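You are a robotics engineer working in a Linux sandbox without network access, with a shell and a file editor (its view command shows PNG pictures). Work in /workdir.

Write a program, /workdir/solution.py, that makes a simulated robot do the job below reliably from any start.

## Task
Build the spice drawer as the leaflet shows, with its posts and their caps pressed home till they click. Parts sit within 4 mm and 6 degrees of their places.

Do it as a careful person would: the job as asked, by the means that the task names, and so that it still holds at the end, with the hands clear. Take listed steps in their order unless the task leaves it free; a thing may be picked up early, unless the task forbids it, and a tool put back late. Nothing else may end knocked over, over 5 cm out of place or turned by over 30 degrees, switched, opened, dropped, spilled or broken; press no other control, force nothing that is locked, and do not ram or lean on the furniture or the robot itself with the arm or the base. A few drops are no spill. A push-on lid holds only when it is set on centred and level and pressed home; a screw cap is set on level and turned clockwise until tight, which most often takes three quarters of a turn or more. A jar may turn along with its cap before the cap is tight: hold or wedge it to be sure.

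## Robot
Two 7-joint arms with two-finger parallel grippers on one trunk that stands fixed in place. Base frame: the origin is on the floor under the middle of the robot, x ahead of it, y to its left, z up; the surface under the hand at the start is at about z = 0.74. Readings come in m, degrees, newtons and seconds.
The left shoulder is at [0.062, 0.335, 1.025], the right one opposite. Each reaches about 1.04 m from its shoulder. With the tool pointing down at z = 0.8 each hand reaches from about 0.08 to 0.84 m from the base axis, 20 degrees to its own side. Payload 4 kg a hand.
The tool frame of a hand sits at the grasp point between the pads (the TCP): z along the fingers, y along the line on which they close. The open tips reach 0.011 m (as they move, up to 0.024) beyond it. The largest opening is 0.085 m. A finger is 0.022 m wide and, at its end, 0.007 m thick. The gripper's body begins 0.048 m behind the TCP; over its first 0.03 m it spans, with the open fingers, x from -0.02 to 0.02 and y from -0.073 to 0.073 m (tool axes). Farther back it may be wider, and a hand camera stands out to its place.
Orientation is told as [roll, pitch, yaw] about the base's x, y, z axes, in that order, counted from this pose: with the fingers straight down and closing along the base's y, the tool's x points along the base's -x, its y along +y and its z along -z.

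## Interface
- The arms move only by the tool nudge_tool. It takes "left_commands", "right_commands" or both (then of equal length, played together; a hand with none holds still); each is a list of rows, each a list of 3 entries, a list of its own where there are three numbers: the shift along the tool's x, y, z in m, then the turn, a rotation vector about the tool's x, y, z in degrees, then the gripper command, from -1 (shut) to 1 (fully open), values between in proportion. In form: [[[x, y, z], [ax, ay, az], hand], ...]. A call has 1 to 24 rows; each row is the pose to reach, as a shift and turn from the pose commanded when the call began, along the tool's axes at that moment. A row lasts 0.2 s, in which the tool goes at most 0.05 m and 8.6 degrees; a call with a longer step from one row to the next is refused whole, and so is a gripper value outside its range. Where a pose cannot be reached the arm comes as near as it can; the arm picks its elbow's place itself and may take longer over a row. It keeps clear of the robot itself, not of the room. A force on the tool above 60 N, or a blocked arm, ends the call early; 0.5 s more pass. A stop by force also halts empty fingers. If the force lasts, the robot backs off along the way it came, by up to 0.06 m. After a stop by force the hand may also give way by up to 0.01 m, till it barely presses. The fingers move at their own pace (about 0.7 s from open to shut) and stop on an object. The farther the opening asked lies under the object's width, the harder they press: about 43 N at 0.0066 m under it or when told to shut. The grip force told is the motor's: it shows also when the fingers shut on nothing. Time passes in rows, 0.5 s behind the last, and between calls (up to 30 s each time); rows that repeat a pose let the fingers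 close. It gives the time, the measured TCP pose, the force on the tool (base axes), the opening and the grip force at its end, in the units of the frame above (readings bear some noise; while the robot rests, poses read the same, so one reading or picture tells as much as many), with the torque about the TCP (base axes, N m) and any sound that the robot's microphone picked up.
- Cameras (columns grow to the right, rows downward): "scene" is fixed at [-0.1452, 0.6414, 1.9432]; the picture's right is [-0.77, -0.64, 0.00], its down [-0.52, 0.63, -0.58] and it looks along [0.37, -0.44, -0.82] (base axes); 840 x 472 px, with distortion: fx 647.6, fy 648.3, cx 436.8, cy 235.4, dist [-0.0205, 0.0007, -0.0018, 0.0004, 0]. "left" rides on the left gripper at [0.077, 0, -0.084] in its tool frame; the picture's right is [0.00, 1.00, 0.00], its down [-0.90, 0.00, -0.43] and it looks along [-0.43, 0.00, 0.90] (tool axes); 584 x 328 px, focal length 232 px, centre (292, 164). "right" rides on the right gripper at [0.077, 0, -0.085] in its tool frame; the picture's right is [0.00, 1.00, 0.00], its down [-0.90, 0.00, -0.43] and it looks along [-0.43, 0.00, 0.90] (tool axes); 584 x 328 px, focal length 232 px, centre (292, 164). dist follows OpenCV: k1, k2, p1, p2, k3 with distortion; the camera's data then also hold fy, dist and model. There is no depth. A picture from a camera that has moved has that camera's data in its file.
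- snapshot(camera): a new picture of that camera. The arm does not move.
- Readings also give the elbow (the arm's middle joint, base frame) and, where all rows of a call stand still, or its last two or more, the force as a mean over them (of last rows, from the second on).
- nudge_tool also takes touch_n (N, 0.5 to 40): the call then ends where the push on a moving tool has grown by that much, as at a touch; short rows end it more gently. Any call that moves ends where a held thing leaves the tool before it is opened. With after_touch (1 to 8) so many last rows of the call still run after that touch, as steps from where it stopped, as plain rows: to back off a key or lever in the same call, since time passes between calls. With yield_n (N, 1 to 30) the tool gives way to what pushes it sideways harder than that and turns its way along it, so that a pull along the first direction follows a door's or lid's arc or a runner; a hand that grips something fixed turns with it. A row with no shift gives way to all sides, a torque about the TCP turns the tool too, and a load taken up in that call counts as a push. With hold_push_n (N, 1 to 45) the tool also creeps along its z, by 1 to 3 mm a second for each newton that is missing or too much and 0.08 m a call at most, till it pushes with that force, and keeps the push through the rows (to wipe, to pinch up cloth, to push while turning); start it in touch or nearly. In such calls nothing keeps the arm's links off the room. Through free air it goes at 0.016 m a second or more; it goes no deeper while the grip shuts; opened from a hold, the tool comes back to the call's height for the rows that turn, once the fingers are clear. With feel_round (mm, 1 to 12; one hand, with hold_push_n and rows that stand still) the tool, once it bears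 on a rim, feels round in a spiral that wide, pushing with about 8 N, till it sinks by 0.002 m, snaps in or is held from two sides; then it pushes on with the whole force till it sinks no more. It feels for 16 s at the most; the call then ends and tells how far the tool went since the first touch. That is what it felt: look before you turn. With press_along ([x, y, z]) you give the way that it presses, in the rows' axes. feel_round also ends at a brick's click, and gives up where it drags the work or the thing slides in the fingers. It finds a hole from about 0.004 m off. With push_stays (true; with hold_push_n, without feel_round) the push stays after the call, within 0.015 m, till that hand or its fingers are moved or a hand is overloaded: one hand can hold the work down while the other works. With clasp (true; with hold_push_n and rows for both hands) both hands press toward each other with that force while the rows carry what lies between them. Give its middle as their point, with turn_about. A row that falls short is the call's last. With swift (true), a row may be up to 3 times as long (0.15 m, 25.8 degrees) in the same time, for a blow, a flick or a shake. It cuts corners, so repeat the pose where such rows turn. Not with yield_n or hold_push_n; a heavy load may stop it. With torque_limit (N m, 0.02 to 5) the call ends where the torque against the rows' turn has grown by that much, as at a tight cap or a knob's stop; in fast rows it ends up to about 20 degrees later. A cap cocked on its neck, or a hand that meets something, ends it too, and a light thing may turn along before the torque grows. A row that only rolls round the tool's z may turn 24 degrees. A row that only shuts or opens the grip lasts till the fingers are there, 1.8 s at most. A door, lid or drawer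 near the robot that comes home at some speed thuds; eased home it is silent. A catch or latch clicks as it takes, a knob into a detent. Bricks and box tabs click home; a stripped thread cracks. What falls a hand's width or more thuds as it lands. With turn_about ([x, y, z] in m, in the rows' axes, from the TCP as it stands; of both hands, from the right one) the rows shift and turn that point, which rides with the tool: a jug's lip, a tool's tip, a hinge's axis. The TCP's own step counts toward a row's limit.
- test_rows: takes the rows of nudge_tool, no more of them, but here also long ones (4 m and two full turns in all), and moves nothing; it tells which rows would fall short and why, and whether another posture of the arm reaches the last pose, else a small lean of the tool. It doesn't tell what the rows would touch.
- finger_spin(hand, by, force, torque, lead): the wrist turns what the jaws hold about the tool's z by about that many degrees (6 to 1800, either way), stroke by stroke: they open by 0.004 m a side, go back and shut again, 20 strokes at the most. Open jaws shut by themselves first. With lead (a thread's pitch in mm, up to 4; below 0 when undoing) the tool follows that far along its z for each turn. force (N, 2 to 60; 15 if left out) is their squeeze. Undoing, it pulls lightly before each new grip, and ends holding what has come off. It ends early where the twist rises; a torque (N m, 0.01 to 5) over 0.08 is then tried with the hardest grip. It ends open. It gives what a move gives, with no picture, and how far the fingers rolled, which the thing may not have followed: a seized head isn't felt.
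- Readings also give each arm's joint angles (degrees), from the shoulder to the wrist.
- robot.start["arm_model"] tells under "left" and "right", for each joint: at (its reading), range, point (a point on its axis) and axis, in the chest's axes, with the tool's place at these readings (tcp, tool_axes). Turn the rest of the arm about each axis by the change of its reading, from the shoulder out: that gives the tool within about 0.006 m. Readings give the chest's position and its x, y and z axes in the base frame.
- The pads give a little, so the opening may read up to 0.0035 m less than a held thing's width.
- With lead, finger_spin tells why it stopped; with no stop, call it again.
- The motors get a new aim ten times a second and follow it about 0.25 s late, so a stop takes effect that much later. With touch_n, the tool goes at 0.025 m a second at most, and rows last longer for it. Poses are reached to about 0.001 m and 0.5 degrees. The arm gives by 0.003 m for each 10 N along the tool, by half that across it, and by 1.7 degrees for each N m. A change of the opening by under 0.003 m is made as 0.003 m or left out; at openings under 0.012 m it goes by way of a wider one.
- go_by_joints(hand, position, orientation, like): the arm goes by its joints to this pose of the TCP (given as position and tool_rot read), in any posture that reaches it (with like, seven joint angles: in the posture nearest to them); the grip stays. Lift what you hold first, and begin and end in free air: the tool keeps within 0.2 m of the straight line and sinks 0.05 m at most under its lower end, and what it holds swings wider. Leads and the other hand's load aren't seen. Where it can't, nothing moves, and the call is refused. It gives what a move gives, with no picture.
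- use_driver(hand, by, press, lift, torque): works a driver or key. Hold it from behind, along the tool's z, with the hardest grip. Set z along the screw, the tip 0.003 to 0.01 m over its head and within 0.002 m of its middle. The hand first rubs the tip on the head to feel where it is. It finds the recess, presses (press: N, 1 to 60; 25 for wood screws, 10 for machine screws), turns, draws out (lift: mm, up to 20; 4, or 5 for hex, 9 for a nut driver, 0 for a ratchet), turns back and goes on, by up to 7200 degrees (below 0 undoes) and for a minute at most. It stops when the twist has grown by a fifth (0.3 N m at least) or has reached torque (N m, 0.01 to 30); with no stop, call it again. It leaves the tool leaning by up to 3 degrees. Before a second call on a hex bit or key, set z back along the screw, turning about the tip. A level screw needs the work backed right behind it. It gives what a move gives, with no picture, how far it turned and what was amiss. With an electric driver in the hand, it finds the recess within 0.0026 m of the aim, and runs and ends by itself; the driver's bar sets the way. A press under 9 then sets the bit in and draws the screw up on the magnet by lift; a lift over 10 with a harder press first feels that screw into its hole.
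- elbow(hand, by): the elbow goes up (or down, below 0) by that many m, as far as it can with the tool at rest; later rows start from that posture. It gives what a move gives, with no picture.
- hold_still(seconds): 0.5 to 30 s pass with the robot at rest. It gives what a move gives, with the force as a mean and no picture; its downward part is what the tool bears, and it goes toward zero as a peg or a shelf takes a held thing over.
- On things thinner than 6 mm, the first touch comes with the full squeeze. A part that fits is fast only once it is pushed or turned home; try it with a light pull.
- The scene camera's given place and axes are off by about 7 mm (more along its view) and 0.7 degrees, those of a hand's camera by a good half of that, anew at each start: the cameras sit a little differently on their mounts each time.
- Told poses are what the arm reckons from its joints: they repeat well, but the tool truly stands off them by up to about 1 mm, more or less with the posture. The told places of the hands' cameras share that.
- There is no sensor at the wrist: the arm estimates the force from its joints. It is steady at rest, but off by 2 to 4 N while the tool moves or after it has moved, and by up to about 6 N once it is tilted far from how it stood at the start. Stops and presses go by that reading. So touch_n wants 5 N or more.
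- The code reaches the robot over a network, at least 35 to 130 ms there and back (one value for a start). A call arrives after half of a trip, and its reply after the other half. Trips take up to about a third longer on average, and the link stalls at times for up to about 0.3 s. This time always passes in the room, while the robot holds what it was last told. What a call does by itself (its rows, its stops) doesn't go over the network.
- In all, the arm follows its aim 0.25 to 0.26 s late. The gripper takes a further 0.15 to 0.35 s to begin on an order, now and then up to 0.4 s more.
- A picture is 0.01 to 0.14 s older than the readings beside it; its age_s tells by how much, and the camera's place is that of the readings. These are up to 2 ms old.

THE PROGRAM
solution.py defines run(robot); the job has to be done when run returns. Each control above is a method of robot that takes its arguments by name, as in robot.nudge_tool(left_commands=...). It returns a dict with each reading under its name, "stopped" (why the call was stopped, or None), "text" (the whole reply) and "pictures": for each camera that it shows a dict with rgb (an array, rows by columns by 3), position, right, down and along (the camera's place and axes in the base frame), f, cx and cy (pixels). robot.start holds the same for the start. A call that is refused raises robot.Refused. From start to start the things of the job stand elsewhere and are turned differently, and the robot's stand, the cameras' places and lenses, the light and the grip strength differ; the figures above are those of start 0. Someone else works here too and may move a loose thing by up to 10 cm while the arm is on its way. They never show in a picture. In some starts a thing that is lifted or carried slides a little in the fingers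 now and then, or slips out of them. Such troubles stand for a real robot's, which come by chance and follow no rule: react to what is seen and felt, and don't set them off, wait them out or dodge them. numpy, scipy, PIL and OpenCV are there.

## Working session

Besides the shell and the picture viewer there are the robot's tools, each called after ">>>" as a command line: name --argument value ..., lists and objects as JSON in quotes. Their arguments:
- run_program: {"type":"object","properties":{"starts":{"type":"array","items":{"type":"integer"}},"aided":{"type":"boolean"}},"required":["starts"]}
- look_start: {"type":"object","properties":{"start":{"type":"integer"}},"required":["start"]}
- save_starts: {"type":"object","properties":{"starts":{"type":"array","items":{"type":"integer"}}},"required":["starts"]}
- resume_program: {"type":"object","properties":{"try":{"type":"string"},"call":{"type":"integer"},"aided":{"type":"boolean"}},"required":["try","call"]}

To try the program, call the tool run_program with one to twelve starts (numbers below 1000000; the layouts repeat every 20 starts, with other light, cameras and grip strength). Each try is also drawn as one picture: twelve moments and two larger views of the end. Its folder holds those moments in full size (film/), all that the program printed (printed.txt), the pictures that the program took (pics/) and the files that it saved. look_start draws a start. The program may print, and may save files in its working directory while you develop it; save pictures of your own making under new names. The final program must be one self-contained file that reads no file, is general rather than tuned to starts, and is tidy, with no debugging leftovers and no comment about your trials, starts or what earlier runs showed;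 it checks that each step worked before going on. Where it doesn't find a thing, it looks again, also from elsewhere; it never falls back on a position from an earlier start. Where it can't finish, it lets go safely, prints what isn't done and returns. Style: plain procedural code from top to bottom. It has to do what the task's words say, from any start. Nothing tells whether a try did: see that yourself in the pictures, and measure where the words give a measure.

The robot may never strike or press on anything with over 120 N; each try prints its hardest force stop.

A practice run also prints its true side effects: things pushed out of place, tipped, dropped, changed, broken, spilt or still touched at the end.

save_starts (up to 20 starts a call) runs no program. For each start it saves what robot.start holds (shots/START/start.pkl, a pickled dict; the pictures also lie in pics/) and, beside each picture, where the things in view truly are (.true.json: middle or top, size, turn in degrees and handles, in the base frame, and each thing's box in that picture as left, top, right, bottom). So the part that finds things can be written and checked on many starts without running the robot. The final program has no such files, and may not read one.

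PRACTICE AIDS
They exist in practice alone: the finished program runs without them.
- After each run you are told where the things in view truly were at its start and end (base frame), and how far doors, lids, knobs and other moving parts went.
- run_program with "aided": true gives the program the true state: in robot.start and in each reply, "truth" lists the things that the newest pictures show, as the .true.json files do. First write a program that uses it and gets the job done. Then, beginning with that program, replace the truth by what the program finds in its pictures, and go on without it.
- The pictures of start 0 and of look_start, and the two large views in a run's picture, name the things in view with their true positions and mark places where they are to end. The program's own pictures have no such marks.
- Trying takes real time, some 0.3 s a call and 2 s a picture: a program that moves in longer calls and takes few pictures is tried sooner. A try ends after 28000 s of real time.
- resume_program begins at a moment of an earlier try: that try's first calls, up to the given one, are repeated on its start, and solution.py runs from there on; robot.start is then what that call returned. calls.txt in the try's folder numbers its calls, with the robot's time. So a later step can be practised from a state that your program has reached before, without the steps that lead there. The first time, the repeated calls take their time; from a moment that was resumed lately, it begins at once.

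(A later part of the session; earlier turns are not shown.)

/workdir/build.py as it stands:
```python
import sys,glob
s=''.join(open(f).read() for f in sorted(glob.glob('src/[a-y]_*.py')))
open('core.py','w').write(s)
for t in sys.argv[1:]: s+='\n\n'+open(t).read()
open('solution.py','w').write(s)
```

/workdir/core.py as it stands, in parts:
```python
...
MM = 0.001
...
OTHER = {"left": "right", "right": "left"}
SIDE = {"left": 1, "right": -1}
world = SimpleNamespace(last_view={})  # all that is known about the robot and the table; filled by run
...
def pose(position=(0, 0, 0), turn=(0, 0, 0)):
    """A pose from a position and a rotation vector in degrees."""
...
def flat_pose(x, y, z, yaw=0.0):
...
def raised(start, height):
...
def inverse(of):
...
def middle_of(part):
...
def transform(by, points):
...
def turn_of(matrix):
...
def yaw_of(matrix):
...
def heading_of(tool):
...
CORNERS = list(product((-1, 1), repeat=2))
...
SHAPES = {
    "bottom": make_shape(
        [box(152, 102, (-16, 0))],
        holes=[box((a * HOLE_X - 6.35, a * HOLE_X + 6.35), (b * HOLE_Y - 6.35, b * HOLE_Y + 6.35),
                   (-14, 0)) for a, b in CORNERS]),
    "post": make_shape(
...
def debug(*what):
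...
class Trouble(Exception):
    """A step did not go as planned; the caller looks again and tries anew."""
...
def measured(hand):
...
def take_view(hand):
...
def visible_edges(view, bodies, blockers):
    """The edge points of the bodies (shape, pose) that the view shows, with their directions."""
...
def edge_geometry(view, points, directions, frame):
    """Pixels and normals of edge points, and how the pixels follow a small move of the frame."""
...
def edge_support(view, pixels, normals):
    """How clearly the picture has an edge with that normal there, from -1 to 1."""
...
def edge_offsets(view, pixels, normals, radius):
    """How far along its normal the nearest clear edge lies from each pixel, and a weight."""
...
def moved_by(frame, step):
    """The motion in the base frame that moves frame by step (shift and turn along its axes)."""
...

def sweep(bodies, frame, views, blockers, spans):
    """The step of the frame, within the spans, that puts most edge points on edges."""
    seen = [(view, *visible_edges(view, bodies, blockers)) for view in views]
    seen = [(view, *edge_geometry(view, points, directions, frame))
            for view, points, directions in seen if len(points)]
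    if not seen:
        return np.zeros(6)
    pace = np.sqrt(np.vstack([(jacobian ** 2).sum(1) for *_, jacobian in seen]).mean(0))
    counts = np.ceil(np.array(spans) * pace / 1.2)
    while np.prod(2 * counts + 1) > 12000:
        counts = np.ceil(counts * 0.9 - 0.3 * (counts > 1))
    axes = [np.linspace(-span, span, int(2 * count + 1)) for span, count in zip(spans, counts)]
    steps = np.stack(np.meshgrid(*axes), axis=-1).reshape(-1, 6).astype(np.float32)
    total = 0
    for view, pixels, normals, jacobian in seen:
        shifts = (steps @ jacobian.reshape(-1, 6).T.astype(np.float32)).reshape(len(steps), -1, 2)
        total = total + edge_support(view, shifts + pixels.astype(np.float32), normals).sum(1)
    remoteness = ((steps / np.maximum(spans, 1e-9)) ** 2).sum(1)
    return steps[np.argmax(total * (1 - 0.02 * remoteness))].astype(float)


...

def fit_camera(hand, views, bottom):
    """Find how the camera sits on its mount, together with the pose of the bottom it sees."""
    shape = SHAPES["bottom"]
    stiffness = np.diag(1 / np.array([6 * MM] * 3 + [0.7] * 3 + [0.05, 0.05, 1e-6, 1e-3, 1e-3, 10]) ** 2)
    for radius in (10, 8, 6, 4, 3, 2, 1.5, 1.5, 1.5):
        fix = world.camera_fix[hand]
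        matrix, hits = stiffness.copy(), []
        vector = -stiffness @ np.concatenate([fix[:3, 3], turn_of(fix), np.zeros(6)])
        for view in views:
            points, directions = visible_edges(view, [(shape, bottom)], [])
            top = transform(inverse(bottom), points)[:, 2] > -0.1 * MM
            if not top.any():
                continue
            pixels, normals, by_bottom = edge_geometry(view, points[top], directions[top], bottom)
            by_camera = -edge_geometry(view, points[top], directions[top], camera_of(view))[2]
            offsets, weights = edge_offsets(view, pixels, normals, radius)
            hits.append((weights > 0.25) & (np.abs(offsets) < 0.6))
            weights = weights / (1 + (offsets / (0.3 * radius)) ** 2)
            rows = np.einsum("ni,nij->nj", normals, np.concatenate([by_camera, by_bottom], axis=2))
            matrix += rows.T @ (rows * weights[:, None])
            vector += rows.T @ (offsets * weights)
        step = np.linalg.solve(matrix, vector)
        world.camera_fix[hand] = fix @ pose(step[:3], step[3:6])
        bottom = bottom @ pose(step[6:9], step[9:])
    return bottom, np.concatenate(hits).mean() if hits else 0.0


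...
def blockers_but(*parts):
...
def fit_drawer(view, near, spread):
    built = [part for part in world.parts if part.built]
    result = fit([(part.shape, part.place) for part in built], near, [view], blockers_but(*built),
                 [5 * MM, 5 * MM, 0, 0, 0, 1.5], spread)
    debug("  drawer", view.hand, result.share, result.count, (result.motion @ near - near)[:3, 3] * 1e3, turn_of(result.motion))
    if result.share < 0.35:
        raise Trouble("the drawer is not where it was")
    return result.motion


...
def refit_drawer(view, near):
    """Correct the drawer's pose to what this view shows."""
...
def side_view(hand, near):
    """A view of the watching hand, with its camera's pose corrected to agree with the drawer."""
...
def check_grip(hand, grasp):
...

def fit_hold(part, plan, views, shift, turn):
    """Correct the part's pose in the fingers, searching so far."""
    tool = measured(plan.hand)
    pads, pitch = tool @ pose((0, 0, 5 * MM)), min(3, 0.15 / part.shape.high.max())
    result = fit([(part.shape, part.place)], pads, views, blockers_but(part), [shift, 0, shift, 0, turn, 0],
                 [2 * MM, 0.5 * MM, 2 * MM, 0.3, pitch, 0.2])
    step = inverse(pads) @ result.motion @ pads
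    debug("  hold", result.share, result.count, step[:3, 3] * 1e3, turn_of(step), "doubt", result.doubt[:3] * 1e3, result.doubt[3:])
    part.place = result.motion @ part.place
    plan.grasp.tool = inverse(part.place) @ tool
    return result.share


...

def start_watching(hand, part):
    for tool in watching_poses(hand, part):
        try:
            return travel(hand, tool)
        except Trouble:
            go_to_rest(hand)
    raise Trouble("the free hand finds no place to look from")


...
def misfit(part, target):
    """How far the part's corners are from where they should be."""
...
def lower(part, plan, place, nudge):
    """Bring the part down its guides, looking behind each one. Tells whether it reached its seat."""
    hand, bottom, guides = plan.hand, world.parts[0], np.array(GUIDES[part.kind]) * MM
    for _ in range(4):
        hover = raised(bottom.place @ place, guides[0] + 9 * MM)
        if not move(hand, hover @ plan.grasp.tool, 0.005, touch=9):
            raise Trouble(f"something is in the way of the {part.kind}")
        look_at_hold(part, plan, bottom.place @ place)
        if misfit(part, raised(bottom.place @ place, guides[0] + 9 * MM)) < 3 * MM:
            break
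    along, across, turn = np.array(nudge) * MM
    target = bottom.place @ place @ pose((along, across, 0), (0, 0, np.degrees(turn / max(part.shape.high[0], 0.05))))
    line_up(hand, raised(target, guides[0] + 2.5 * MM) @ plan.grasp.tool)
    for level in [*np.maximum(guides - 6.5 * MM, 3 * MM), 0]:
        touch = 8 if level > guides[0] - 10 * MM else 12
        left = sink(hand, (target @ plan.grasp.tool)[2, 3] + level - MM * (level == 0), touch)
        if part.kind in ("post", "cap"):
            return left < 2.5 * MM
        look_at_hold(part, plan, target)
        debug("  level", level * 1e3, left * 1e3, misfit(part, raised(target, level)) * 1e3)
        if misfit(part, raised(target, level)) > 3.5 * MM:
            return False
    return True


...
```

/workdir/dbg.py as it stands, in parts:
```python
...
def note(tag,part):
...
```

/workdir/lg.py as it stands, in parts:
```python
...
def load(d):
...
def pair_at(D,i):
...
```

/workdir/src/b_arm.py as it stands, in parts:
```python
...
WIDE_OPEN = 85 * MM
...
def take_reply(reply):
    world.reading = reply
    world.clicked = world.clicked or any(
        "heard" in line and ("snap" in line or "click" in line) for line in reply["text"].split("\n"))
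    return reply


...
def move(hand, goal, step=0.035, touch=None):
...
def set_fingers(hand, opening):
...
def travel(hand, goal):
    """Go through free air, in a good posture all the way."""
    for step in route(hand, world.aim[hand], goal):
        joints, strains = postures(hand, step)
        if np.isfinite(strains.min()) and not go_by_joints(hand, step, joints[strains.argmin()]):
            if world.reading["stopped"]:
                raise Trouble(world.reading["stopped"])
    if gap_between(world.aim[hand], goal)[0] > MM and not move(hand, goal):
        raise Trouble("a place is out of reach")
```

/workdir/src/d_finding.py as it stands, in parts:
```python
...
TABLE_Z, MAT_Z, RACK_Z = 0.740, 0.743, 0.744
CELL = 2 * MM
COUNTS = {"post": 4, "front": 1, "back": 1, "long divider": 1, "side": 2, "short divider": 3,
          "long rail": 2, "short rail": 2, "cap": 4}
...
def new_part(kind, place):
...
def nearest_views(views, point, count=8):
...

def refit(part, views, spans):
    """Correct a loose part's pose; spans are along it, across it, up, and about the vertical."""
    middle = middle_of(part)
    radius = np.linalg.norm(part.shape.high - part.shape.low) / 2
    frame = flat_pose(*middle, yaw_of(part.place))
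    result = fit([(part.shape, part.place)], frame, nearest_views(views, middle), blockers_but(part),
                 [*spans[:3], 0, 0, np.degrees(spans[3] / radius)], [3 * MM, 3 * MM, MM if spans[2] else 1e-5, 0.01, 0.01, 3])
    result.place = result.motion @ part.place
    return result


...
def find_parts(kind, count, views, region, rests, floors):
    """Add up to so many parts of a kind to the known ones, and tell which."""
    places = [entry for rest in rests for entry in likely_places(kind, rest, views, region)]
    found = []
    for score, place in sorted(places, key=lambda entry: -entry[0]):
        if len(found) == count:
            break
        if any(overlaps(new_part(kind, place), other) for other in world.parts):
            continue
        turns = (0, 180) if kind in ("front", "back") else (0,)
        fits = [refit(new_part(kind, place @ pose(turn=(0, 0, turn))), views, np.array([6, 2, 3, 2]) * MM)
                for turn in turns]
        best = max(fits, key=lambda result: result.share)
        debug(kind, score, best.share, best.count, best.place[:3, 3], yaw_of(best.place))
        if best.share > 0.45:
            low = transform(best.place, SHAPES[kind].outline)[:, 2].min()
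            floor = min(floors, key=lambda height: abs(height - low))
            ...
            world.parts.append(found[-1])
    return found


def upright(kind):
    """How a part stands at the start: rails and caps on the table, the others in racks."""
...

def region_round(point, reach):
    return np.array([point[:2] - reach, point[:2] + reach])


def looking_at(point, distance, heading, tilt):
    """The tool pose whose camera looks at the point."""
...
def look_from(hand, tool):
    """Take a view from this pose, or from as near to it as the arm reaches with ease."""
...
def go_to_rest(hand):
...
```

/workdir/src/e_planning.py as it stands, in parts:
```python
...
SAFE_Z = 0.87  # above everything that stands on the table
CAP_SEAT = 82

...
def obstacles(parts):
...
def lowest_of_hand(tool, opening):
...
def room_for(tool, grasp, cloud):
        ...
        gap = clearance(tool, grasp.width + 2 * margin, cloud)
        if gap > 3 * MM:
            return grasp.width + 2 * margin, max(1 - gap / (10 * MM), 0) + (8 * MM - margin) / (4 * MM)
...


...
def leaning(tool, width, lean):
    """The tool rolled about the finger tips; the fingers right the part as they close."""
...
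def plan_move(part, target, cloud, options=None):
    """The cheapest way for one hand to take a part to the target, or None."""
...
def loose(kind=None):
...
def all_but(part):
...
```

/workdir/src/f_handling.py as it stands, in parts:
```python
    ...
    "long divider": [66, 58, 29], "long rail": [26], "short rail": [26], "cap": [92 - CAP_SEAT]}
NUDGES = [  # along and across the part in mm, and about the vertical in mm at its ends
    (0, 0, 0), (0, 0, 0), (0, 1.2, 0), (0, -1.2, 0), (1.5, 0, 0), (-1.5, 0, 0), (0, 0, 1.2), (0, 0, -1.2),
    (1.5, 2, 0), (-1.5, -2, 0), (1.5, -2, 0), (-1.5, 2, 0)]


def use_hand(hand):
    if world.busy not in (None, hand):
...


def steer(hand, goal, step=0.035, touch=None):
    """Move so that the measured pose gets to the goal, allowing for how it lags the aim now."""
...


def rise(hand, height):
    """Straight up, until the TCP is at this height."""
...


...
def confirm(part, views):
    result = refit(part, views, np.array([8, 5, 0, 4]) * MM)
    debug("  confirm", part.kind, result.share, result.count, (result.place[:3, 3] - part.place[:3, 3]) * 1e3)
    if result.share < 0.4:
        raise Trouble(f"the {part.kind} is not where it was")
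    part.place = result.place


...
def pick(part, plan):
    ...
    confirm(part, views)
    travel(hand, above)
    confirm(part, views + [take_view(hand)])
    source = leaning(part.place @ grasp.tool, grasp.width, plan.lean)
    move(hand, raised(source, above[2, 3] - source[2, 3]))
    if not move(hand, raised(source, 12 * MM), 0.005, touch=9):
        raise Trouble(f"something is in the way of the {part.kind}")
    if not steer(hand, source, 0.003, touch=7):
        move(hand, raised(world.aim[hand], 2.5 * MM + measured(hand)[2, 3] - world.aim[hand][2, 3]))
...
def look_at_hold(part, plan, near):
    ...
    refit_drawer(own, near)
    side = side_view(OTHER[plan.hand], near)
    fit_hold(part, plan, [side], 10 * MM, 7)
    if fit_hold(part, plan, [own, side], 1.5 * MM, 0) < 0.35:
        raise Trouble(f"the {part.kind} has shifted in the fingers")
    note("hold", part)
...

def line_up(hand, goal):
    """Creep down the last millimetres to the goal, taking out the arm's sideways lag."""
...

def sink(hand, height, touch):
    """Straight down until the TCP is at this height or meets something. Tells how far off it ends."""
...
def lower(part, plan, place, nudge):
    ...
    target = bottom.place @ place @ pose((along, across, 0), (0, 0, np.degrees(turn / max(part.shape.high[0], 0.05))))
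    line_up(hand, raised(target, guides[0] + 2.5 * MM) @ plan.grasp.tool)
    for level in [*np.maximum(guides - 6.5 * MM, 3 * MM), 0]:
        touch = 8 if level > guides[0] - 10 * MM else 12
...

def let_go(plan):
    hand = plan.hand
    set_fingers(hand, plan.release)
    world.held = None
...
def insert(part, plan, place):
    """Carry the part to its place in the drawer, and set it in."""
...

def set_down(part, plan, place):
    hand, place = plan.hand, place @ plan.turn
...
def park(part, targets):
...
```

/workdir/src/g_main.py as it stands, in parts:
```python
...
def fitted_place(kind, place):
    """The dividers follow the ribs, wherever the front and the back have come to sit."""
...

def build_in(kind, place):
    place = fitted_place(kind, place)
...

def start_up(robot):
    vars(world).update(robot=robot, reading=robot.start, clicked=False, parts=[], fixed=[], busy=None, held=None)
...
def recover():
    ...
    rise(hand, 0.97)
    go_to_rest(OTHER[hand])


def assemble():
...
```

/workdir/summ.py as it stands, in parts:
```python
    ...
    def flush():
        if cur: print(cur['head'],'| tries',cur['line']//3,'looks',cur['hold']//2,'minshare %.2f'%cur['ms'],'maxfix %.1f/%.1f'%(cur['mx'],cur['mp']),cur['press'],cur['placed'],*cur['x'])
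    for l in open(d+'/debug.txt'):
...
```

```bash
cd /workdir; python3 - <<'EOF'
s=open('src/c_vision.py').read()
a=s.index('def sweep'); b=s.index('def fit_camera')
s=s[:a]+'''def sweep(bodies, frame, views, blockers, spans, count):
    """Distinct steps of the frame, within the spans, that put many edge points on edges."""
    seen = [(view, *visible_edges(view, bodies, blockers)) for view in views]
    seen = [(view, *edge_geometry(view, points, directions, frame))
            for view, points, directions in seen if len(points)]
    if not seen or not any(spans):
        return []
    pace = np.sqrt(np.vstack([(jacobian ** 2).sum(1) for *_, jacobian in seen]).mean(0))
    sizes = np.ceil(np.array(spans) * pace / 1.1)
    while np.prod(2 * sizes + 1) > 20000:
        sizes = np.ceil(sizes * 0.9 - 0.3 * (sizes > 1))
    axes = [np.linspace(-span, span, int(2 * size + 1)) for span, size in zip(spans, sizes)]
    steps = np.stack(np.meshgrid(*axes), axis=-1).reshape(-1, 6).astype(np.float32)
    total = np.zeros(len(steps))
    for view, pixels, normals, jacobian in seen:
        shifts = (steps @ jacobian.reshape(-1, 6).T.astype(np.float32)).reshape(len(steps), -1, 2)
        total += edge_support(view, shifts + pixels.astype(np.float32), normals).sum(1)
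    peaks = []
    for _ in range(count):
        peaks.append(steps[total.argmax()].astype(float))
        total[np.linalg.norm((steps - peaks[-1]) * pace, axis=1) < 2.5] = -np.inf
    return peaks


def refine(bodies, frame, views, blockers, first, spread):
    """Move the bodies by a first step of the frame, then onto the nearest edges, held by spread."""
    motion = moved_by(frame, first)
    bodies, frame = [(shape, motion @ place) for shape, place in bodies], motion @ frame
    seen = [(view, *visible_edges(view, bodies, blockers)) for view in views]
    seen = [entry for entry in seen if len(entry[1])]
    stiffness, step, hits = np.diag(1 / np.array(spread) ** 2), np.zeros(6), []
    for radius in (2.5, 2, 1.5, 1.5, 1.5):
        matrix, vector, hits, now = stiffness.copy(), -stiffness @ step, [], moved_by(frame, step)
        for view, points, directions in seen:
            pixels, normals, jacobian = edge_geometry(
                view, transform(now, points), directions @ now[:3, :3].T, now @ frame)
            offsets, weights = edge_offsets(view, pixels, normals, radius)
            hits += list((weights > 0.25) & (np.abs(offsets) < 0.9))
            weights = weights / (1 + (offsets / (0.35 * radius)) ** 2)
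            rows = np.einsum("ni,nij->nj", normals, jacobian)
            matrix += rows.T @ (rows * weights[:, None])
            vector += rows.T @ (offsets * weights)
        step = step + np.linalg.solve(matrix, vector)
    return SimpleNamespace(motion=moved_by(frame, step) @ motion, share=sum(hits) / max(len(hits), 1),
                           count=len(hits), merit=sum(hits) - 0.35 * len(hits))


def fit(bodies, frame, views, blockers, spans, spread, guesses=2):
    """The motion that makes the edges of the bodies (shape, pose) match the views.

    The frame is searched within the spans, but a match away from where the bodies are
    thought to be has to be clearly better. Also tells the share of edge points on edges.
    """
    near = refine(bodies, frame, views, blockers, np.zeros(6), spread)
    near.merit += 3 + 0.03 * near.count
    others = [refine(bodies, frame, views, blockers, step, spread)
              for step in sweep(bodies, frame, views, blockers, spans, guesses)]
    return max([near, *others], key=lambda result: result.merit)


'''+s[b:]
open('src/c_vision.py','w').write(s)
s=open('src/f_handling.py').read()
a=s.index('def fit_hold'); b=s.index('def start_watching')
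s=s[:a]+'''def fit_hold(part, plan, views, along, up, pitch):
    """Correct the part's pose in the fingers, searching so far in the plane of the pads."""
    tool = measured(plan.hand)
    pads = flat_pose(*transform(tool, np.array([0, 0, 8 * MM])), heading_of(tool))
    result = fit([(part.shape, part.place)], pads, views, blockers_but(part), [along, 0, up, 0, pitch, 0],
                 [2 * MM, 0.5 * MM, 2 * MM, 0.3, min(3, 0.15 / part.shape.high.max()), 0.2], 5)
    step = inverse(pads) @ result.motion @ pads
    debug("  hold", result.share, result.count, step[:3, 3] * 1e3, turn_of(step))
    part.place = result.motion @ part.place
    plan.grasp.tool = inverse(part.place) @ tool
    return result.share


def look_at_hold(part, plan, near, guided=False):
    """See with both cameras where the drawer is and how the part sits in the fingers."""
    check_grip(plan.hand, plan.grasp)
    part.place = measured(plan.hand) @ inverse(plan.grasp.tool)
    own = take_view(plan.hand)
    refit_drawer(own, near)
    views = [own, side_view(OTHER[plan.hand], near)]
    if fit_hold(part, plan, views, 0 if guided else 10 * MM, 10 * MM, 7) < 0.35:
        raise Trouble(f"the {part.kind} has shifted in the fingers")
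    note("hold", part)


'''+s[b:]
s=s.replace("look_at_hold(part, plan, target)","look_at_hold(part, plan, target, guided=True)")
s=s.replace("[5 * MM, 5 * MM, 0, 0, 0, 1.5], spread)","[5 * MM, 5 * MM, 0, 0, 0, 1.5], spread, 1)")
open('src/f_handling.py','w').write(s)
EOF
python3 build.py; cat > t26.py <<'EOF'
from lg import *
import core
core.debug=lambda *a:None
rng=np.random.default_rng(0)
for run in sys.argv[1:]:
  D=load(run); L=D['log']; last=None; seen=0
  for i in range(len(L)-1):
    if not(L[i]['held'] and L[i]['hand']==L[i]['held'][1] and L[i+1]['hand']!=L[i]['hand']): continue
    nb=sum(b for *_,b in L[i]['parts'])
    seen=seen+1 if nb==last else 0; last=nb
    if seen>1: continue
    part,plan,own,side=pair_at(D,i); sh=fit_hold(part,plan,[own,side],10*MM,10*MM,7); P=part.place.copy(); E=[]
    tool=measured(plan.hand); pads=flat_pose(*transform(tool,np.array([0,0,8*MM])),heading_of(tool)); t0=time.time()
    for n in range(5):
        a=rng.uniform(-1,1,3)*[8,8,5]*rng.choice([0.35,1])
        part.place=moved_by(pads,np.array([a[0]*MM,0,a[1]*MM,0,a[2],0]))@P
        if MODE==0: s=fit_hold(part,plan,[own,side],10*MM,10*MM,7)
        else: fit_hold(part,plan,[side],10*MM,10*MM,7)
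        s=fit_hold(part,plan,[own,side],3*MM,3*MM,1.5)
        E.append('%4.1f/%.2f'%(misfit(part,P)*1e3,s))
    print('%-13s %d %.2f'%(part.kind,seen,sh),*E,'%.1fs'%((time.time()-t0)/5))
EOF
export OMP_NUM_THREADS=1 OPENBLAS_NUM_THREADS=1; (sed 's/^rng=/MODE=0;rng=/' t26.py > t26a.py; python3 t26a.py runs/013_start60 > a.txt) & (sed 's/^rng=/MODE=1;rng=/' t26.py > t26b.py; python3 t26b.py runs/013_start60 > b.txt); wait; paste a.txt <(cut -c21- b.txt)
```

```text
post          0 0.64  0.1/0.63  0.1/0.65  0.1/0.66  0.1/0.65  0.1/0.65 0.3s	  0.0/0.65  0.1/0.66  0.1/0.64  0.1/0.65  0.1/0.64 0.2s
post          1 0.71  0.2/0.70  0.1/0.70  0.1/0.70  0.1/0.70  0.1/0.70 0.3s	  0.8/0.65  0.1/0.70  0.1/0.72  0.1/0.70  0.1/0.70 0.2s
post          0 0.62  0.4/0.71  0.4/0.71  0.4/0.71  0.4/0.71  0.4/0.71 0.3s	  0.3/0.72  0.4/0.72  0.3/0.72  0.3/0.72  0.4/0.72 0.2s
post          1 0.75  0.1/0.72  0.1/0.73  0.1/0.72  0.1/0.72  0.1/0.72 0.3s	  0.1/0.73  0.1/0.72  0.1/0.73  0.1/0.73  1.3/0.67 0.2s
post          0 0.63  0.2/0.66  0.2/0.65  0.2/0.65  0.2/0.65  0.2/0.65 0.3s	  0.1/0.64  0.1/0.65  0.1/0.64  0.1/0.64  0.1/0.63 0.2s
post          1 0.65  0.1/0.65  0.1/0.65  0.1/0.65  0.1/0.65  0.1/0.65 0.3s	  0.0/0.66  0.0/0.66  0.0/0.66  0.0/0.66  0.0/0.65 0.2s
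post          0 0.69  0.1/0.72  0.1/0.71  0.1/0.71  0.1/0.71  0.1/0.71 0.3s	  0.2/0.72  0.1/0.72  0.1/0.72  0.1/0.72  0.1/0.72 0.2s
post          1 0.68  0.1/0.68  0.1/0.68  0.1/0.68  0.1/0.67  0.1/0.68 0.3s	  0.1/0.67  0.1/0.67  0.1/0.68  0.1/0.67  0.1/0.68 0.2s
front         0 0.84  0.2/0.84  0.2/0.84  0.2/0.84  0.2/0.85  0.2/0.84 0.3s	  0.2/0.84  0.2/0.84  0.2/0.84  0.2/0.84  0.2/0.84 0.2s
front         1 0.83  0.1/0.82  0.1/0.83  0.1/0.84  0.1/0.83  0.1/0.84 0.2s	  0.2/0.83  0.3/0.82  0.3/0.82  0.3/0.82  0.3/0.82 0.2s
back          0 0.77  0.2/0.78  0.2/0.78  0.2/0.78  0.2/0.78  0.2/0.78 0.3s	  0.2/0.78  0.2/0.78  0.2/0.78  0.2/0.78  0.2/0.78 0.2s
back          1 0.77  0.2/0.75  0.2/0.75  0.2/0.75  0.2/0.75  0.2/0.75 0.3s	  0.1/0.76  0.0/0.76  0.1/0.76  0.1/0.76  0.0/0.76 0.2s
side          0 0.84  0.1/0.83  0.1/0.83  0.1/0.83  0.1/0.83  0.1/0.84 0.1s	  0.3/0.83  0.3/0.83  0.2/0.83  0.3/0.83  0.3/0.83 0.1s
side          1 0.82  0.0/0.82  0.1/0.82  0.0/0.82  0.0/0.82  0.1/0.82 0.1s	  0.4/0.75  0.3/0.77  0.4/0.75  0.4/0.75  0.4/0.76 0.1s
side          0 0.72  0.5/0.74  0.5/0.73  0.6/0.74  0.6/0.74  0.5/0.73 0.1s	  0.5/0.74  0.5/0.73  0.5/0.73  0.6/0.74  0.5/0.74 0.1s
side          1 0.80  0.4/0.80  0.4/0.79  0.4/0.79  0.4/0.79  0.4/0.79 0.1s	  0.5/0.79  0.4/0.79  0.4/0.79  0.4/0.79  0.4/0.79 0.1s
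short divider 0 0.76  0.7/0.76  0.7/0.75  0.7/0.75  0.7/0.75  0.7/0.76 0.2s	  0.7/0.76  0.7/0.75  0.7/0.75  0.7/0.76  0.7/0.75 0.1s
short divider 1 0.75  0.6/0.78  0.6/0.78  0.6/0.78  0.6/0.78  0.6/0.78 0.2s	  0.5/0.77  0.5/0.78  0.5/0.78  0.6/0.78  0.5/0.78 0.1s
short divider 0 0.79  0.4/0.78  0.7/0.75  0.4/0.78  0.4/0.78  0.4/0.78 0.2s	  0.4/0.81  0.4/0.81  0.4/0.81  0.3/0.79  0.4/0.79 0.1s
short divider 1 0.74  0.7/0.77  0.5/0.74  0.6/0.74  0.8/0.76  0.5/0.74 0.2s	  0.7/0.77  0.7/0.77  0.6/0.76  0.7/0.77  0.6/0.76 0.1s
short divider 0 0.80  0.6/0.75  0.6/0.75  0.6/0.75  0.6/0.75  0.6/0.75 0.2s	  0.6/0.76  0.5/0.76  0.6/0.76  0.6/0.76  0.5/0.77 0.1s
short divider 1 0.72  0.2/0.70  0.2/0.71  0.2/0.70  0.2/0.70  0.2/0.70 0.2s	  0.2/0.71  0.2/0.71  0.2/0.70  0.2/0.70  0.2/0.70 0.1s
long divider  0 0.72  0.1/0.72  0.1/0.72  0.1/0.72  0.1/0.72  0.2/0.71 0.2s	  0.1/0.72  0.3/0.71  0.1/0.72  0.1/0.72  0.1/0.72 0.2s
long divider  1 0.80  0.1/0.80  0.1/0.80  0.1/0.80  0.1/0.80  0.2/0.79 0.2s	  0.2/0.80  0.2/0.80  0.2/0.79  0.2/0.79  0.2/0.80 0.1s
long rail     0 0.66  0.8/0.68  0.8/0.71  0.9/0.70  1.0/0.69  1.2/0.70 0.1s	  0.2/0.68  0.9/0.71  0.7/0.71  1.1/0.70  0.8/0.70 0.1s
long rail     1 0.76  1.9/0.71  0.3/0.76  1.7/0.72  1.3/0.74  0.8/0.73 0.1s	  1.8/0.71  1.8/0.71  1.7/0.72  1.3/0.72  1.3/0.73 0.1s
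long rail     0 0.65  0.8/0.61  1.2/0.68  6.4/0.66  6.4/0.66  7.7/0.73 0.1s	  1.4/0.66  0.9/0.66  0.2/0.66  0.4/0.66  2.3/0.67 0.1s
long rail     1 0.80  0.3/0.81  0.2/0.79  0.3/0.82  0.3/0.80  0.3/0.80 0.1s	  0.1/0.79  0.1/0.79  0.2/0.80  0.1/0.79  0.1/0.79 0.1s
short rail    0 0.69  0.1/0.70  0.4/0.72  0.1/0.71  0.1/0.70  0.1/0.70 0.1s	  0.3/0.71  0.1/0.71  0.3/0.71  0.1/0.71  0.4/0.71 0.1s
short rail    1 0.66  0.1/0.67  0.1/0.67  0.1/0.67  0.2/0.68  0.1/0.67 0.1s	  0.1/0.67  0.1/0.67  0.1/0.67  0.1/0.66  0.1/0.67 0.1s
short rail    0 0.78  0.3/0.78  0.3/0.77  0.3/0.77  0.3/0.77  0.3/0.79 0.1s	  0.2/0.77  0.2/0.77  0.2/0.77  0.2/0.79  0.2/0.77 0.1s
short rail    1 0.64  0.2/0.65  0.2/0.64  0.2/0.65  0.2/0.64  0.2/0.64 0.1s	  0.1/0.66  0.1/0.66  0.1/0.65  0.2/0.65  0.1/0.66 0.1s
cap           0 0.68  0.2/0.74  0.3/0.75  0.4/0.75  0.1/0.71  0.4/0.74 0.1s	  0.4/0.71  0.5/0.73  0.3/0.69  0.1/0.71  0.2/0.70 0.1s
cap           1 0.77  0.2/0.76  0.2/0.75  0.2/0.76  0.2/0.78  0.2/0.76 0.1s	  0.1/0.75  0.1/0.75  0.4/0.82  0.2/0.78  0.3/0.82 0.1s
cap           0 0.68  0.3/0.79  0.3/0.76  0.3/0.77  0.3/0.79  0.3/0.75 0.1s	  0.3/0.80  0.2/0.73  0.3/0.69  0.2/0.71  0.3/0.79 0.1s
cap           1 0.78  0.0/0.82  0.0/0.82  0.1/0.82  0.0/0.82  0.1/0.82 0.1s	  0.1/0.76  0.1/0.79  0.2/0.75  0.1/0.78  0.1/0.77 0.1s
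cap           0 0.66  0.6/0.66  3.5/0.68  3.7/0.65  3.7/0.67  0.6/0.65 0.1s	  0.5/0.58  0.3/0.63  0.1/0.65  0.3/0.59  0.4/0.57 0.1s
cap           1 0.81  0.2/0.79  0.2/0.79  0.2/0.81  0.0/0.81  0.2/0.79 0.1s	  0.4/0.77  0.1/0.79  0.4/0.77  0.4/0.77  0.2/0.79 0.1s
cap           0 0.74  0.1/0.77  0.2/0.76  0.1/0.75  0.1/0.76  0.0/0.73 0.1s	  0.5/0.75  0.1/0.70  0.2/0.77  0.1/0.72  0.1/0.75 0.1s
cap           1 0.75  0.2/0.75  0.3/0.75  0.2/0.75  0.3/0.74  0.2/0.75 0.1s	  0.1/0.75  0.2/0.75  0.1/0.75  0.1/0.77  0.1/0.76 0.1s
```

```bash
cd /workdir; w(){ awk -v a=$2 -v b=$3 '$1+0>=a && $1+0<=b' runs/$1/debug.txt | grep -v "drawer \|confirm" | sed 's/doubt.*//' | cut -c1-110; }; w 013_start60 1152 1208; w 013_start60 1290 1347 | grep -v "line "; python3 - <<'EOF'
import pickle
D=pickle.load(open('runs/013_start60/log.pkl','rb'))
for n in D['notes'][-3:]:
    print([(t['name'],t['centre']) for t in n['truth'] if 'cap' in t['name']])
for e in D['log'][-30:]:
    x=[(t['name'],t['centre']) for t in e['truth'] or [] if 'cap' in t['name']]
    if x: print(e['read']['time'],x)
EOF
```

```text
1152.2 BUILD cap right 0.482 [ 0.7 -0.4] to [0.57 0.14] heading -30.136 tilt 15.0 [-0.    4.84 27.49] 0.047 0.
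1168.7   gripped 30.8 [-0.78  0.1  -0.12] [ 0.07  0.1  -0.25] [0.9 0.7 1.7]
1175.6   watch 1.615 [0.4  0.31 0.95]
1180.2   hold 0.636 33 [0.11 0.22 0.26] [-0.01 -0.84 -0.  ] 
1180.2   hold 0.708 72 [-0.48  0.2  -0.43] [-0.03  0.54  0.02] 
1181.8   hold 0.765 34 [ 0.46 -0.05  0.47] [ 0.01 -2.77 -0.  ] 
1181.8   hold 0.822 73 [-0.38  0.37 -0.22] [-0.04  2.21  0.01] 
1183.2   line [-0.47  0.1   4.36] [-0.05  0.37 -0.36]
1184.0   line [0.12 0.5  2.16] [ 0.33 -0.02  0.25]
1184.8   line [ 0.33 -0.5  -0.64] [-0.15 -0.33  0.11]
1186.0   sunk 4.46 [-1.8 -1.3  6.9] [-0.06  0.14  0.12]
1187.1   sunk 4.46 [-3.1 -2.6 12. ] [-0.15  0.21  0.12]
1188.7   hold 0.676 34 [1.3  0.02 1.55] [-0.   -2.19 -0.01] 
1188.7   hold 0.704 71 [-1.61 -0.52 -1.92] [0.05 2.7  0.  ] 
1189.9   line [-0.26  0.61  3.6 ] [-0.01  0.06 -0.17]
1190.7   line [0.74 0.01 2.  ] [-0.01 -0.04 -0.17]
1191.5   line [-0.86  0.31 -0.1 ] [-0.01 -0.04  0.33]
1192.7   sunk -0.095 [1.3 0.1 2. ] [-0.03  0.26  0.03]
1193.5   press [ 0.3  0.4 -1.4] [ 0.4 -1.   2.9] False
1194.3   press [ 0.6  0.7 -1.5] [ 0.1 -1.4  6.1] False
1195.2   press [ 0.6  0.8 -1.6] [ 0.7 -1.   9.1] False
1196.0   press [ 0.6  0.9 -1.6] [ 0.2 -1.3 11.3] False
1196.8   press [ 0.5  0.7 -1.7] [ 0.6 -0.3 13.2] False
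1197.6   press [ 0.5  0.6 -1.8] [ 0.  -0.8 16.8] False
1198.4   press [ 0.5  0.5 -1.9] [ 0.2 -0.8 18.8] False
1199.2   press [ 0.6  0.4 -2.3] [-1.2 -2.4 22.7] False
1200.0   press [ 0.2  0.1 -3.1] [-0.5 -1.1 23.7] True
1203.1   placed cap 0.843 102 [-0.26  0.11 -0.59] [-0.   -0.    0.01]
1207.8 BUILD cap right 0.5 [ 0.4  -0.53] to [ 0.57 -0.14] heading 121.571 tilt 15.0 [-0.   -4.84 27.49] 0.047 
1300.1   watch 1.706 [0.47 0.37 0.95]
1305.2   hold 0.65 40 [-0.89 -0.21  0.83] [ 0.03  0.02 -0.01] 
1305.2   hold 0.671 82 [ 0.2   0.51 -0.37] [-0.06  1.05  0.01] 
1306.7   hold 0.7 40 [ 0.03 -0.08  0.35] [ 0.03  0.37 -0.01] 
1306.7   hold 0.795 78 [-0.36  0.02  0.01] [-0.   -0.26  0.  ] 
1310.7   sunk 3.389 [-1.3 -1.3  5. ] [ 0.05 -0.26 -0.05]
1311.7   sunk 3.389 [-1.3 -2.6 10.6] [-0.03 -0.2  -0.04]
1313.3   hold 0.769 39 [ 0.11 -0.06  0.25] [ 0.01 -2.27 -0.  ] 
1313.3   hold 0.786 84 [-0.12  0.27 -0.08] [-0.04  1.55  0.01] 
1317.4   sunk 2.84 [-1.2 -1.8  5.3] [ 0.01 -0.05  0.18]
1318.2   sunk 2.84 [-2.  -4.1 10.2] [-0.01 -0.02  0.19]
1320.0   hold 0.667 39 [ 0.54 -0.1   0.09] [ 0.01 -0.48  0.  ] 
1320.0   hold 0.709 79 [-0.31  0.17 -0.17] [-0.03  0.83  0.01] 
1324.1   sunk 3.369 [-2.1 -1.6  6. ] [-0.22  0.04  0.01]
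1325.1   sunk 3.369 [-2.6 -2.8 10.8] [-0.28  0.11  0.  ]
1326.7   hold 0.692 39 [ 0.4  -0.09  0.06] [ 0.01 -2.27 -0.  ] 
1326.7   hold 0.731 78 [-0.27  0.18  0.1 ] [-0.03  1.77  0.02] 
1330.8   sunk 0.17 [-1.2  1.1  1.7] [-0.09 -0.12  0.12]
1331.6   press [ 0.4  0.  -2.4] [-1.3  0.8  1. ] False
1332.4   press [ 0.3  0.5 -3.3] [-1.1  0.9  3. ] False
1333.2   press [ 0.3  0.6 -3.4] [-0.9  0.6  7.8] False
1334.0   press [ 0.3  0.7 -3.4] [-1.4 -0.3 10.8] False
1334.8   press [ 0.4  0.8 -3.5] [-1.7  0.3 14.8] False
1335.7   press [ 0.5  0.8 -3.5] [-1.2  0.6 17.4] False
1336.5   press [ 0.6  0.9 -3.6] [-1.8 -0.5 20.7] False
1337.3   press [ 0.4  0.2 -4.8] [-1.6 -2.2 24.2] True
1340.3   placed cap 0.824 102 [ 0.02 -0.27 -0.51] [ 0.   -0.    0.45]
1346.8 BUILD cap right 0.918 [ 0.35 -0.41] to [ 0.4  -0.14] heading -162.723 tilt 15.0 [-0.   -4.84 27.49] 0.0
[]
[]
[]
```

```bash
cd /workdir; python3 - <<'EOF'
import re,numpy as np
R=[]
for s in (60,61,62):
    for l in open(f'runs/013_start{s}/debug.txt'):
        if ' line ' in l: R.append([float(x) for x in re.findall(r'-?\d+\.?\d*',l)][1:])
R=np.array(R).reshape(-1,3,6); R[:,:,2]-=[4,2,0]
np.set_printoptions(precision=2,suppress=True)
print(len(R),'std',R.std(0),'mean',R.mean(0),sep='\n')
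for k in (0,1,3,4,5): print(k,np.corrcoef(R[:,:,k].T)[[0,1,0],[1,2,2]])
print(np.percentile(np.linalg.norm(R[:,2,:2],axis=1),[25,50,75,90,99]))
EOF
```

```text
Traceback (most recent call last):
  File "<stdin>", line 6, in <module>
ValueError: setting an array element with a sequence. The requested array has an inhomogeneous shape after 1 dimensions. The detected shape was (263,) + inhomogeneous part.
```

```bash
cd /workdir; cat > t27.py <<'EOF'
import re,numpy as np,sys
R=[]
for d in sys.argv[1:]:
    for l in open(f'{d}/debug.txt'):
        if l.split()[1:2]==['line']: R.append([float(x) for x in re.findall(r'-?\d+\.?\d*',l)][1:])
R=np.array(R).reshape(-1,3,6); R[:,:,2]-=[4,2,0]
np.set_printoptions(precision=2,suppress=True)
print(len(R),'std',R.std(0),'mean',R.mean(0),sep='\n')
for k in (0,1,3,4,5): print(k,np.corrcoef(R[:,:,k].T)[[0,1,0],[1,2,2]])
print(np.percentile(np.linalg.norm(R[:,2,:2],axis=1),[25,50,75,90,99]))
EOF
python3 t27.py runs/013_start6*; sed -n '/^10[0-9] /p;/^11[0-9] /p' runs/013_start60/replies.txt | cut -c1-120
```

```text
83
std
[[0.38 0.46 0.43 0.18 0.2  0.19]
 [0.48 0.51 0.41 0.2  0.2  0.22]
 [0.49 0.44 0.42 0.23 0.2  0.19]]
mean
[[-0.07 -0.02 -0.05  0.    0.02  0.01]
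 [ 0.05 -0.03 -0.05  0.01 -0.03 -0.01]
 [-0.05 -0.05 -0.1  -0.01  0.03  0.01]]
0 [-0.64 -0.59  0.23]
1 [-0.44 -0.5  -0.04]
3 [-0.26 -0.45 -0.27]
4 [-0.39 -0.42 -0.23]
5 [-0.45 -0.38 -0.06]
[0.39 0.59 0.77 0.91 1.27]
100 220.3 go_by right [0.4611, -0.2237, 0.9635] [-0.6, 0.0, -1.9] [-0.07, -0.15, 0.01] 0.024 43.0 
101 223.0 go_by right [0.517, -0.0445, 0.9637] [-0.9, -0.7, -1.0] [0.2, -0.25, -0.11] 0.024 42.5 
102 225.6 go_by right [0.5716, 0.1347, 0.9639] [-0.4, -0.3, 0.2] [0.04, -0.19, -0.04] 0.024 43.0 
103 228.1 go_by left [0.3301, 0.4149, 1.0444] [0.1, -0.8, -1.9] [0.09, 0.18, -0.06] 0.0852 0.0 
104 230.0 go_by left [0.331, 0.3295, 1.0087] [0.2, -0.8, 0.3] [0.15, 0.03, 0.0] 0.0852 0.1 
105 232.2 go_by left [0.331, 0.245, 0.9727] [0.6, -0.1, -1.0] [0.03, 0.22, 0.05] 0.0852 0.0 
106 234.3 go_by left [0.332, 0.1602, 0.9371] [0.8, 0.2, -0.7] [0.07, 0.06, 0.06] 0.0852 0.0 
107 236.0 go_by left [0.3326, 0.0752, 0.9019] [0.0, 0.0, -0.3] [-0.04, 0.05, -0.12] 0.0852 0.0 
110 241.2 nudge right [0.5715, 0.134, 0.8608] [-0.5, 0.3, -0.6] [0.13, -0.04, 0.11] 0.024 43.1 
113 242.4 nudge right [0.5716, 0.1342, 0.8587] [-0.8, -0.3, -0.7] [0.1, -0.08, 0.07] 0.024 42.8 
114 243.2 nudge right [0.5726, 0.1335, 0.8577] [-0.2, 0.5, -0.3] [-0.15, 0.05, 0.08] 0.024 42.8 
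115 244.0 nudge right [0.5708, 0.134, 0.8555] [-0.2, 0.2, -0.6] [-0.06, 0.14, 0.09] 0.024 42.6 
116 245.4 nudge right [0.5711, 0.1344, 0.846] [-1.0, -0.3, 1.0] [-0.07, -0.21, 0.01] 0.024 42.7 
117 246.2 nudge right [0.5713, 0.1344, 0.8434] [-0.2, -0.7, 1.5] [0.03, -0.12, 0.09] 0.024 42.7 
118 247.0 nudge right [0.5712, 0.1342, 0.8422] [-0.2, -1.1, 2.6] [0.04, -0.04, 0.06] 0.024 43.2 
119 247.8 nudge right [0.5713, 0.1342, 0.8422] [-0.9, -1.8, 6.1] [0.0, 0.02, 0.06] 0.024 43.1 
```

```bash
cd /workdir; python3 - <<'EOF'
def sub(f,a,b,cnt=1):
    s=open(f).read(); assert s.count(a)>=1,(f,a); open(f,'w').write(s.replace(a,b) if cnt==0 else s.replace(a,b,cnt))
def cut(f,a,b,new):
    s=open(f).read(); i=s.index(a); j=s.index(b,i) if b else len(s); open(f,'w').write(s[:i]+new+s[j:])
F='src/f_handling.py'
cut(F,'NUDGES = [','def use_hand','''NUDGES = [  # along and across the part in mm, and about the vertical in mm at its ends
    (0, 0, 0), (0, 0, 0), (0, 1, 0), (0, -1, 0), (1, 0, 0), (-1, 0, 0), (0, 0, 1), (0, 0, -1),
    (1.5, 1.5, 0), (-1.5, -1.5, 0), (1.5, -1.5, 0), (-1.5, 1.5, 0), (0, 2.2, 0), (0, -2.2, 0)]


''')
cut(F,'def steer','def rise','')
cut(F,'def line_up','def sink','')
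sub(F,'    line_up(hand, raised(target, guides[0] + 2.5 * MM) @ plan.grasp.tool)\n','    move(hand, raised(target, guides[0] + 3 * MM) @ plan.grasp.tool)\n    debug("  line")\n')
sub(F,'    if not steer(hand, source, 0.003, touch=7):','    if not move(hand, source, 0.003, touch=7):')
sub(F,'''    if not move(hand, raised(source, 12 * MM), 0.005, touch=9):
        raise Trouble(f"something is in the way of the {part.kind}")
''','''    over = transform(part.place, part.shape.outline)[:, 2].max() + 35 * MM - source[2, 3]
    if not move(hand, raised(source, over), 0.005, touch=9):
        raise Trouble(f"something is in the way of the {part.kind}")
    confirm(part, views + [take_view(hand)])
    source = leaning(part.place @ grasp.tool, grasp.width, plan.lean)
    move(hand, raised(source, over))
    if not move(hand, raised(source, 8 * MM), 0.004, touch=9):
        raise Trouble(f"something is in the way of the {part.kind}")
''')
sub(F,'''    confirm(part, views + [take_view(hand)])
    source = leaning(part.place @ grasp.tool, grasp.width, plan.lean)
    move(hand, raised(source, above[2, 3] - source[2, 3]))
''','''    source = leaning(part.place @ grasp.tool, grasp.width, plan.lean)
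''')
sub(F,'''    travel(hand, above)
    source =''','''    travel(hand, above)
    views.append(take_view(hand))
    confirm(part, views)
    source =''')
sub(F,'''    result = refit(part, views, np.array([8, 5, 0, 4]) * MM)
''','''    result = refit(part, views, np.array([8, 5, 0, 4]) * MM)
    newest = refit(new_part(part.kind, result.place), views[-1:], np.zeros(4), part)
''')
sub(F,'''    if result.share < 0.4:
        raise Trouble(f"the {part.kind} is not where it was")''','''    if result.share < 0.4 or newest.count > 20 and newest.share < 0.3:
        debug("NOTE gone", result.share, newest.share)
        raise Trouble(f"the {part.kind} is not where it was")''')
sub('src/d_finding.py','def refit(part, views, spans):','def refit(part, views, spans, *ignored):')
sub('src/d_finding.py','nearest_views(views, middle), blockers_but(part),','nearest_views(views, middle), blockers_but(part, *ignored),')
sub(F,"min(3, 0.15 / part.shape.high.max()), 0.2], 5)","0.5, 0.2], 5)")
sub(F,'''    views = [own, side_view(OTHER[plan.hand], near)]
    if fit_hold(part, plan, views, 0 if guided else 10 * MM, 10 * MM, 7) < 0.35:
''','''    side = side_view(OTHER[plan.hand], near)
    fit_hold(part, plan, [side], 0 if guided else 10 * MM, 10 * MM, 7)
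    if fit_hold(part, plan, [own, side], 0 if guided else 3 * MM, 3 * MM, 1.5) < 0.35:
''')
cut(F,'    let_go(plan)\n    part.place = bottom.place @ place\n','def set_down','''    last = inverse(bottom.place @ place) @ measured(hand) @ inverse(plan.grasp.tool)
    let_go(plan)
    own = take_view(hand)
    part.place = bottom.place @ place
    refit_drawer(own, part.place)
    play = np.array([0, 0, 0] if part.kind in ("post", "cap") else [3, 0.6, 0]) * MM
    part.place = bottom.place @ place @ pose(np.clip(last[:3, 3], -play, play))
    result = refit(part, [own, side_view(watcher, part.place)], np.array([0, 1, 4, 1]) * MM)
    miss = inverse(bottom.place @ place) @ result.place
    debug("  placed", part.kind, result.share, result.count, miss[:3, 3] * 1e3, turn_of(miss), last[:3, 3] * 1e3)
    if result.share < 0.3 or np.abs(miss[1:3, 3]).max() > 3.5 * MM:
        raise Trouble(f"the {part.kind} does not sit in its place")
    part.place = bottom.place @ place @ pose(np.clip(miss[:3, 3], -play, play))
    part.built = True
    note("placed", part)
    go_to_rest(watcher)


''')
sub('src/e_planning.py','CAP_SEAT = 82','CAP_SEAT = 81.5')
sub('src/e_planning.py','''        if gap > 3 * MM:''','''        if gap > 3 * MM and lowest_of_hand(tool, grasp.width + 2 * margin) > TABLE_Z + MM:''')
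D='src/d_finding.py'
sub(D,'''        turns = (0, 180) if kind in ("front", "back") else (0,)
        fits = [refit(new_part(kind, place @ pose(turn=(0, 0, turn))), views, np.array([6, 2, 3, 2]) * MM)
                for turn in turns]
''','''        middle = flat_pose(*transform(place, (SHAPES[kind].low + SHAPES[kind].high) / 2 * [1, 0, 1]))
        turns = (0, 180) if kind in ("front", "back") or place[2, 2] < 0.9 else (0,)
        fits = [refit(new_part(kind, moved_by(middle, np.array([0, 0, 0, 0, 0, turn])) @ place), views,
                      np.array([6, 2, 3, 2]) * MM) for turn in turns]
''')
sub(D,'''def region_round''','''def rests(kind):
    """All the ways in which a part can stand or lie on the table."""
    turns = {"post": [(0, 90, 0)], "front": [(90, 0, 0), (-90, 0, 0)], "back": [(90, 0, 0), (-90, 0, 0)]}
    lying = [pose(turn=turn) for turn in turns.get(kind, [(90, 0, 0)])]
    corners = SHAPES[kind].outline
    return [upright(kind)] + [raised(each, TABLE_Z - transform(each, corners)[:, 2].min()) for each in lying]


def region_round''')
G='src/g_main.py'
cut(G,'def build_in','def start_up','''def look_again(point):
    """Look closely at the table round a point, and bring the list of loose parts up to date."""
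    hand = "left" if point[1] > 0 else "right"
    use_hand(hand)
    set_fingers(hand, WIDE_OPEN)
    spot = np.array([*point[:2], TABLE_Z])
    views = [look_from(hand, looking_at(spot + [0.07 * a, 0.07 * b, 0], 0.32, -30 * SIDE[hand], 25))
             for a, b in CORNERS]
    for part in loose():
        if np.linalg.norm(middle_of(part)[:2] - point[:2]) < 0.18:
            try:
                confirm(part, views)
            except Trouble:
                world.parts = all_but(part)
    for kind, count in COUNTS.items():
        if missing := count - sum(part.kind == kind for part in world.parts):
            for part in find_parts(kind, missing, views, region_round(spot, 0.28), rests(kind), FLOORS):
                debug("NOTE found", kind, part.place[:3, 3], part.place[2, :3], yaw_of(part.place))


def build_in(kind, place):
    place = fitted_place(kind, place)
    target = world.parts[0].place @ place
    if not loose(kind):
        raise Trouble(f"no {kind} is in sight")
    plans = [(plan, part) for part in loose(kind)
             if (plan := plan_move(part, target, obstacles(all_but(part))))]
    if not plans:
        park(loose(kind)[0], [target])
        return build_in(kind, place)
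    plan, part = min(plans, key=lambda entry: entry[0].cost + 0.3 * (entry[0].hand != world.busy))
    debug("BUILD", kind, plan.hand, plan.cost, part.place[:2, 3], "to", target[:2, 3], "heading", heading_of(plan.source),
          "tilt", np.degrees(np.arctan2(plan.source[2, 0], -plan.source[2, 2])), plan.grasp.tool[:3, 3] * 1e3, plan.opening, plan.release)
    pick(part, plan)
    insert(part, plan, place)


''')
sub(G,'''    go_to_rest(OTHER[hand])

''','''    point = measured(hand)[:3, 3]
    go_to_rest(OTHER[hand])
    look_again(point)

''')
sub(D,'CELL = 2 * MM','FLOORS = TABLE_Z, RACK_Z, MAT_Z + 16 * MM\nCELL = 2 * MM')
sub('src/b_arm.py','''    world.reading = reply
''','''    world.reading = reply
''')
sub('src/b_arm.py','''                raise Trouble(world.reading["stopped"])
''','''                raise Trouble(world.reading["stopped"])
''')
sub('summ.py',"cur['line']//3","cur['line']")
EOF
python3 build.py dbg.py; python3 -c "import solution"; sed -n '/^def pick/,/^def fit_hold/p' src/f_handling.py
```

```text
def pick(part, plan):
    hand, grasp = plan.hand, plan.grasp
    use_hand(hand)
    set_fingers(hand, plan.opening)
    above = aloft(plan.source, grasp)
    views = [look_from(hand, beside(hand, above))]
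    confirm(part, views)
    travel(hand, above)
    views.append(take_view(hand))
    confirm(part, views)
    source = leaning(part.place @ grasp.tool, grasp.width, plan.lean)
    over = transform(part.place, part.shape.outline)[:, 2].max() + 35 * MM - source[2, 3]
    if not move(hand, raised(source, over), 0.005, touch=9):
        raise Trouble(f"something is in the way of the {part.kind}")
    confirm(part, views + [take_view(hand)])
    source = leaning(part.place @ grasp.tool, grasp.width, plan.lean)
    move(hand, raised(source, over))
    if not move(hand, raised(source, 8 * MM), 0.004, touch=9):
        raise Trouble(f"something is in the way of the {part.kind}")
    if not move(hand, source, 0.003, touch=7):
        move(hand, raised(world.aim[hand], 2.5 * MM + measured(hand)[2, 3] - world.aim[hand][2, 3]))
    set_fingers(hand, SHUT)
    check_grip(hand, grasp)
    miss = inverse(source) @ measured(hand)
    grasp.tool = grasp.tool @ pose(miss[:3, 3] * [1, 0, 1], turn_of(miss) * [0, 1, 0])
    debug("  gripped", opening_of(hand) * 1e3, miss[:3, 3] * 1e3, turn_of(miss), force_on(hand))
    world.held = part, plan, part.place
    rise(hand, above[2, 3])
    check_grip(hand, grasp)


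def fit_hold(part, plan, views, along, up, pitch):
```

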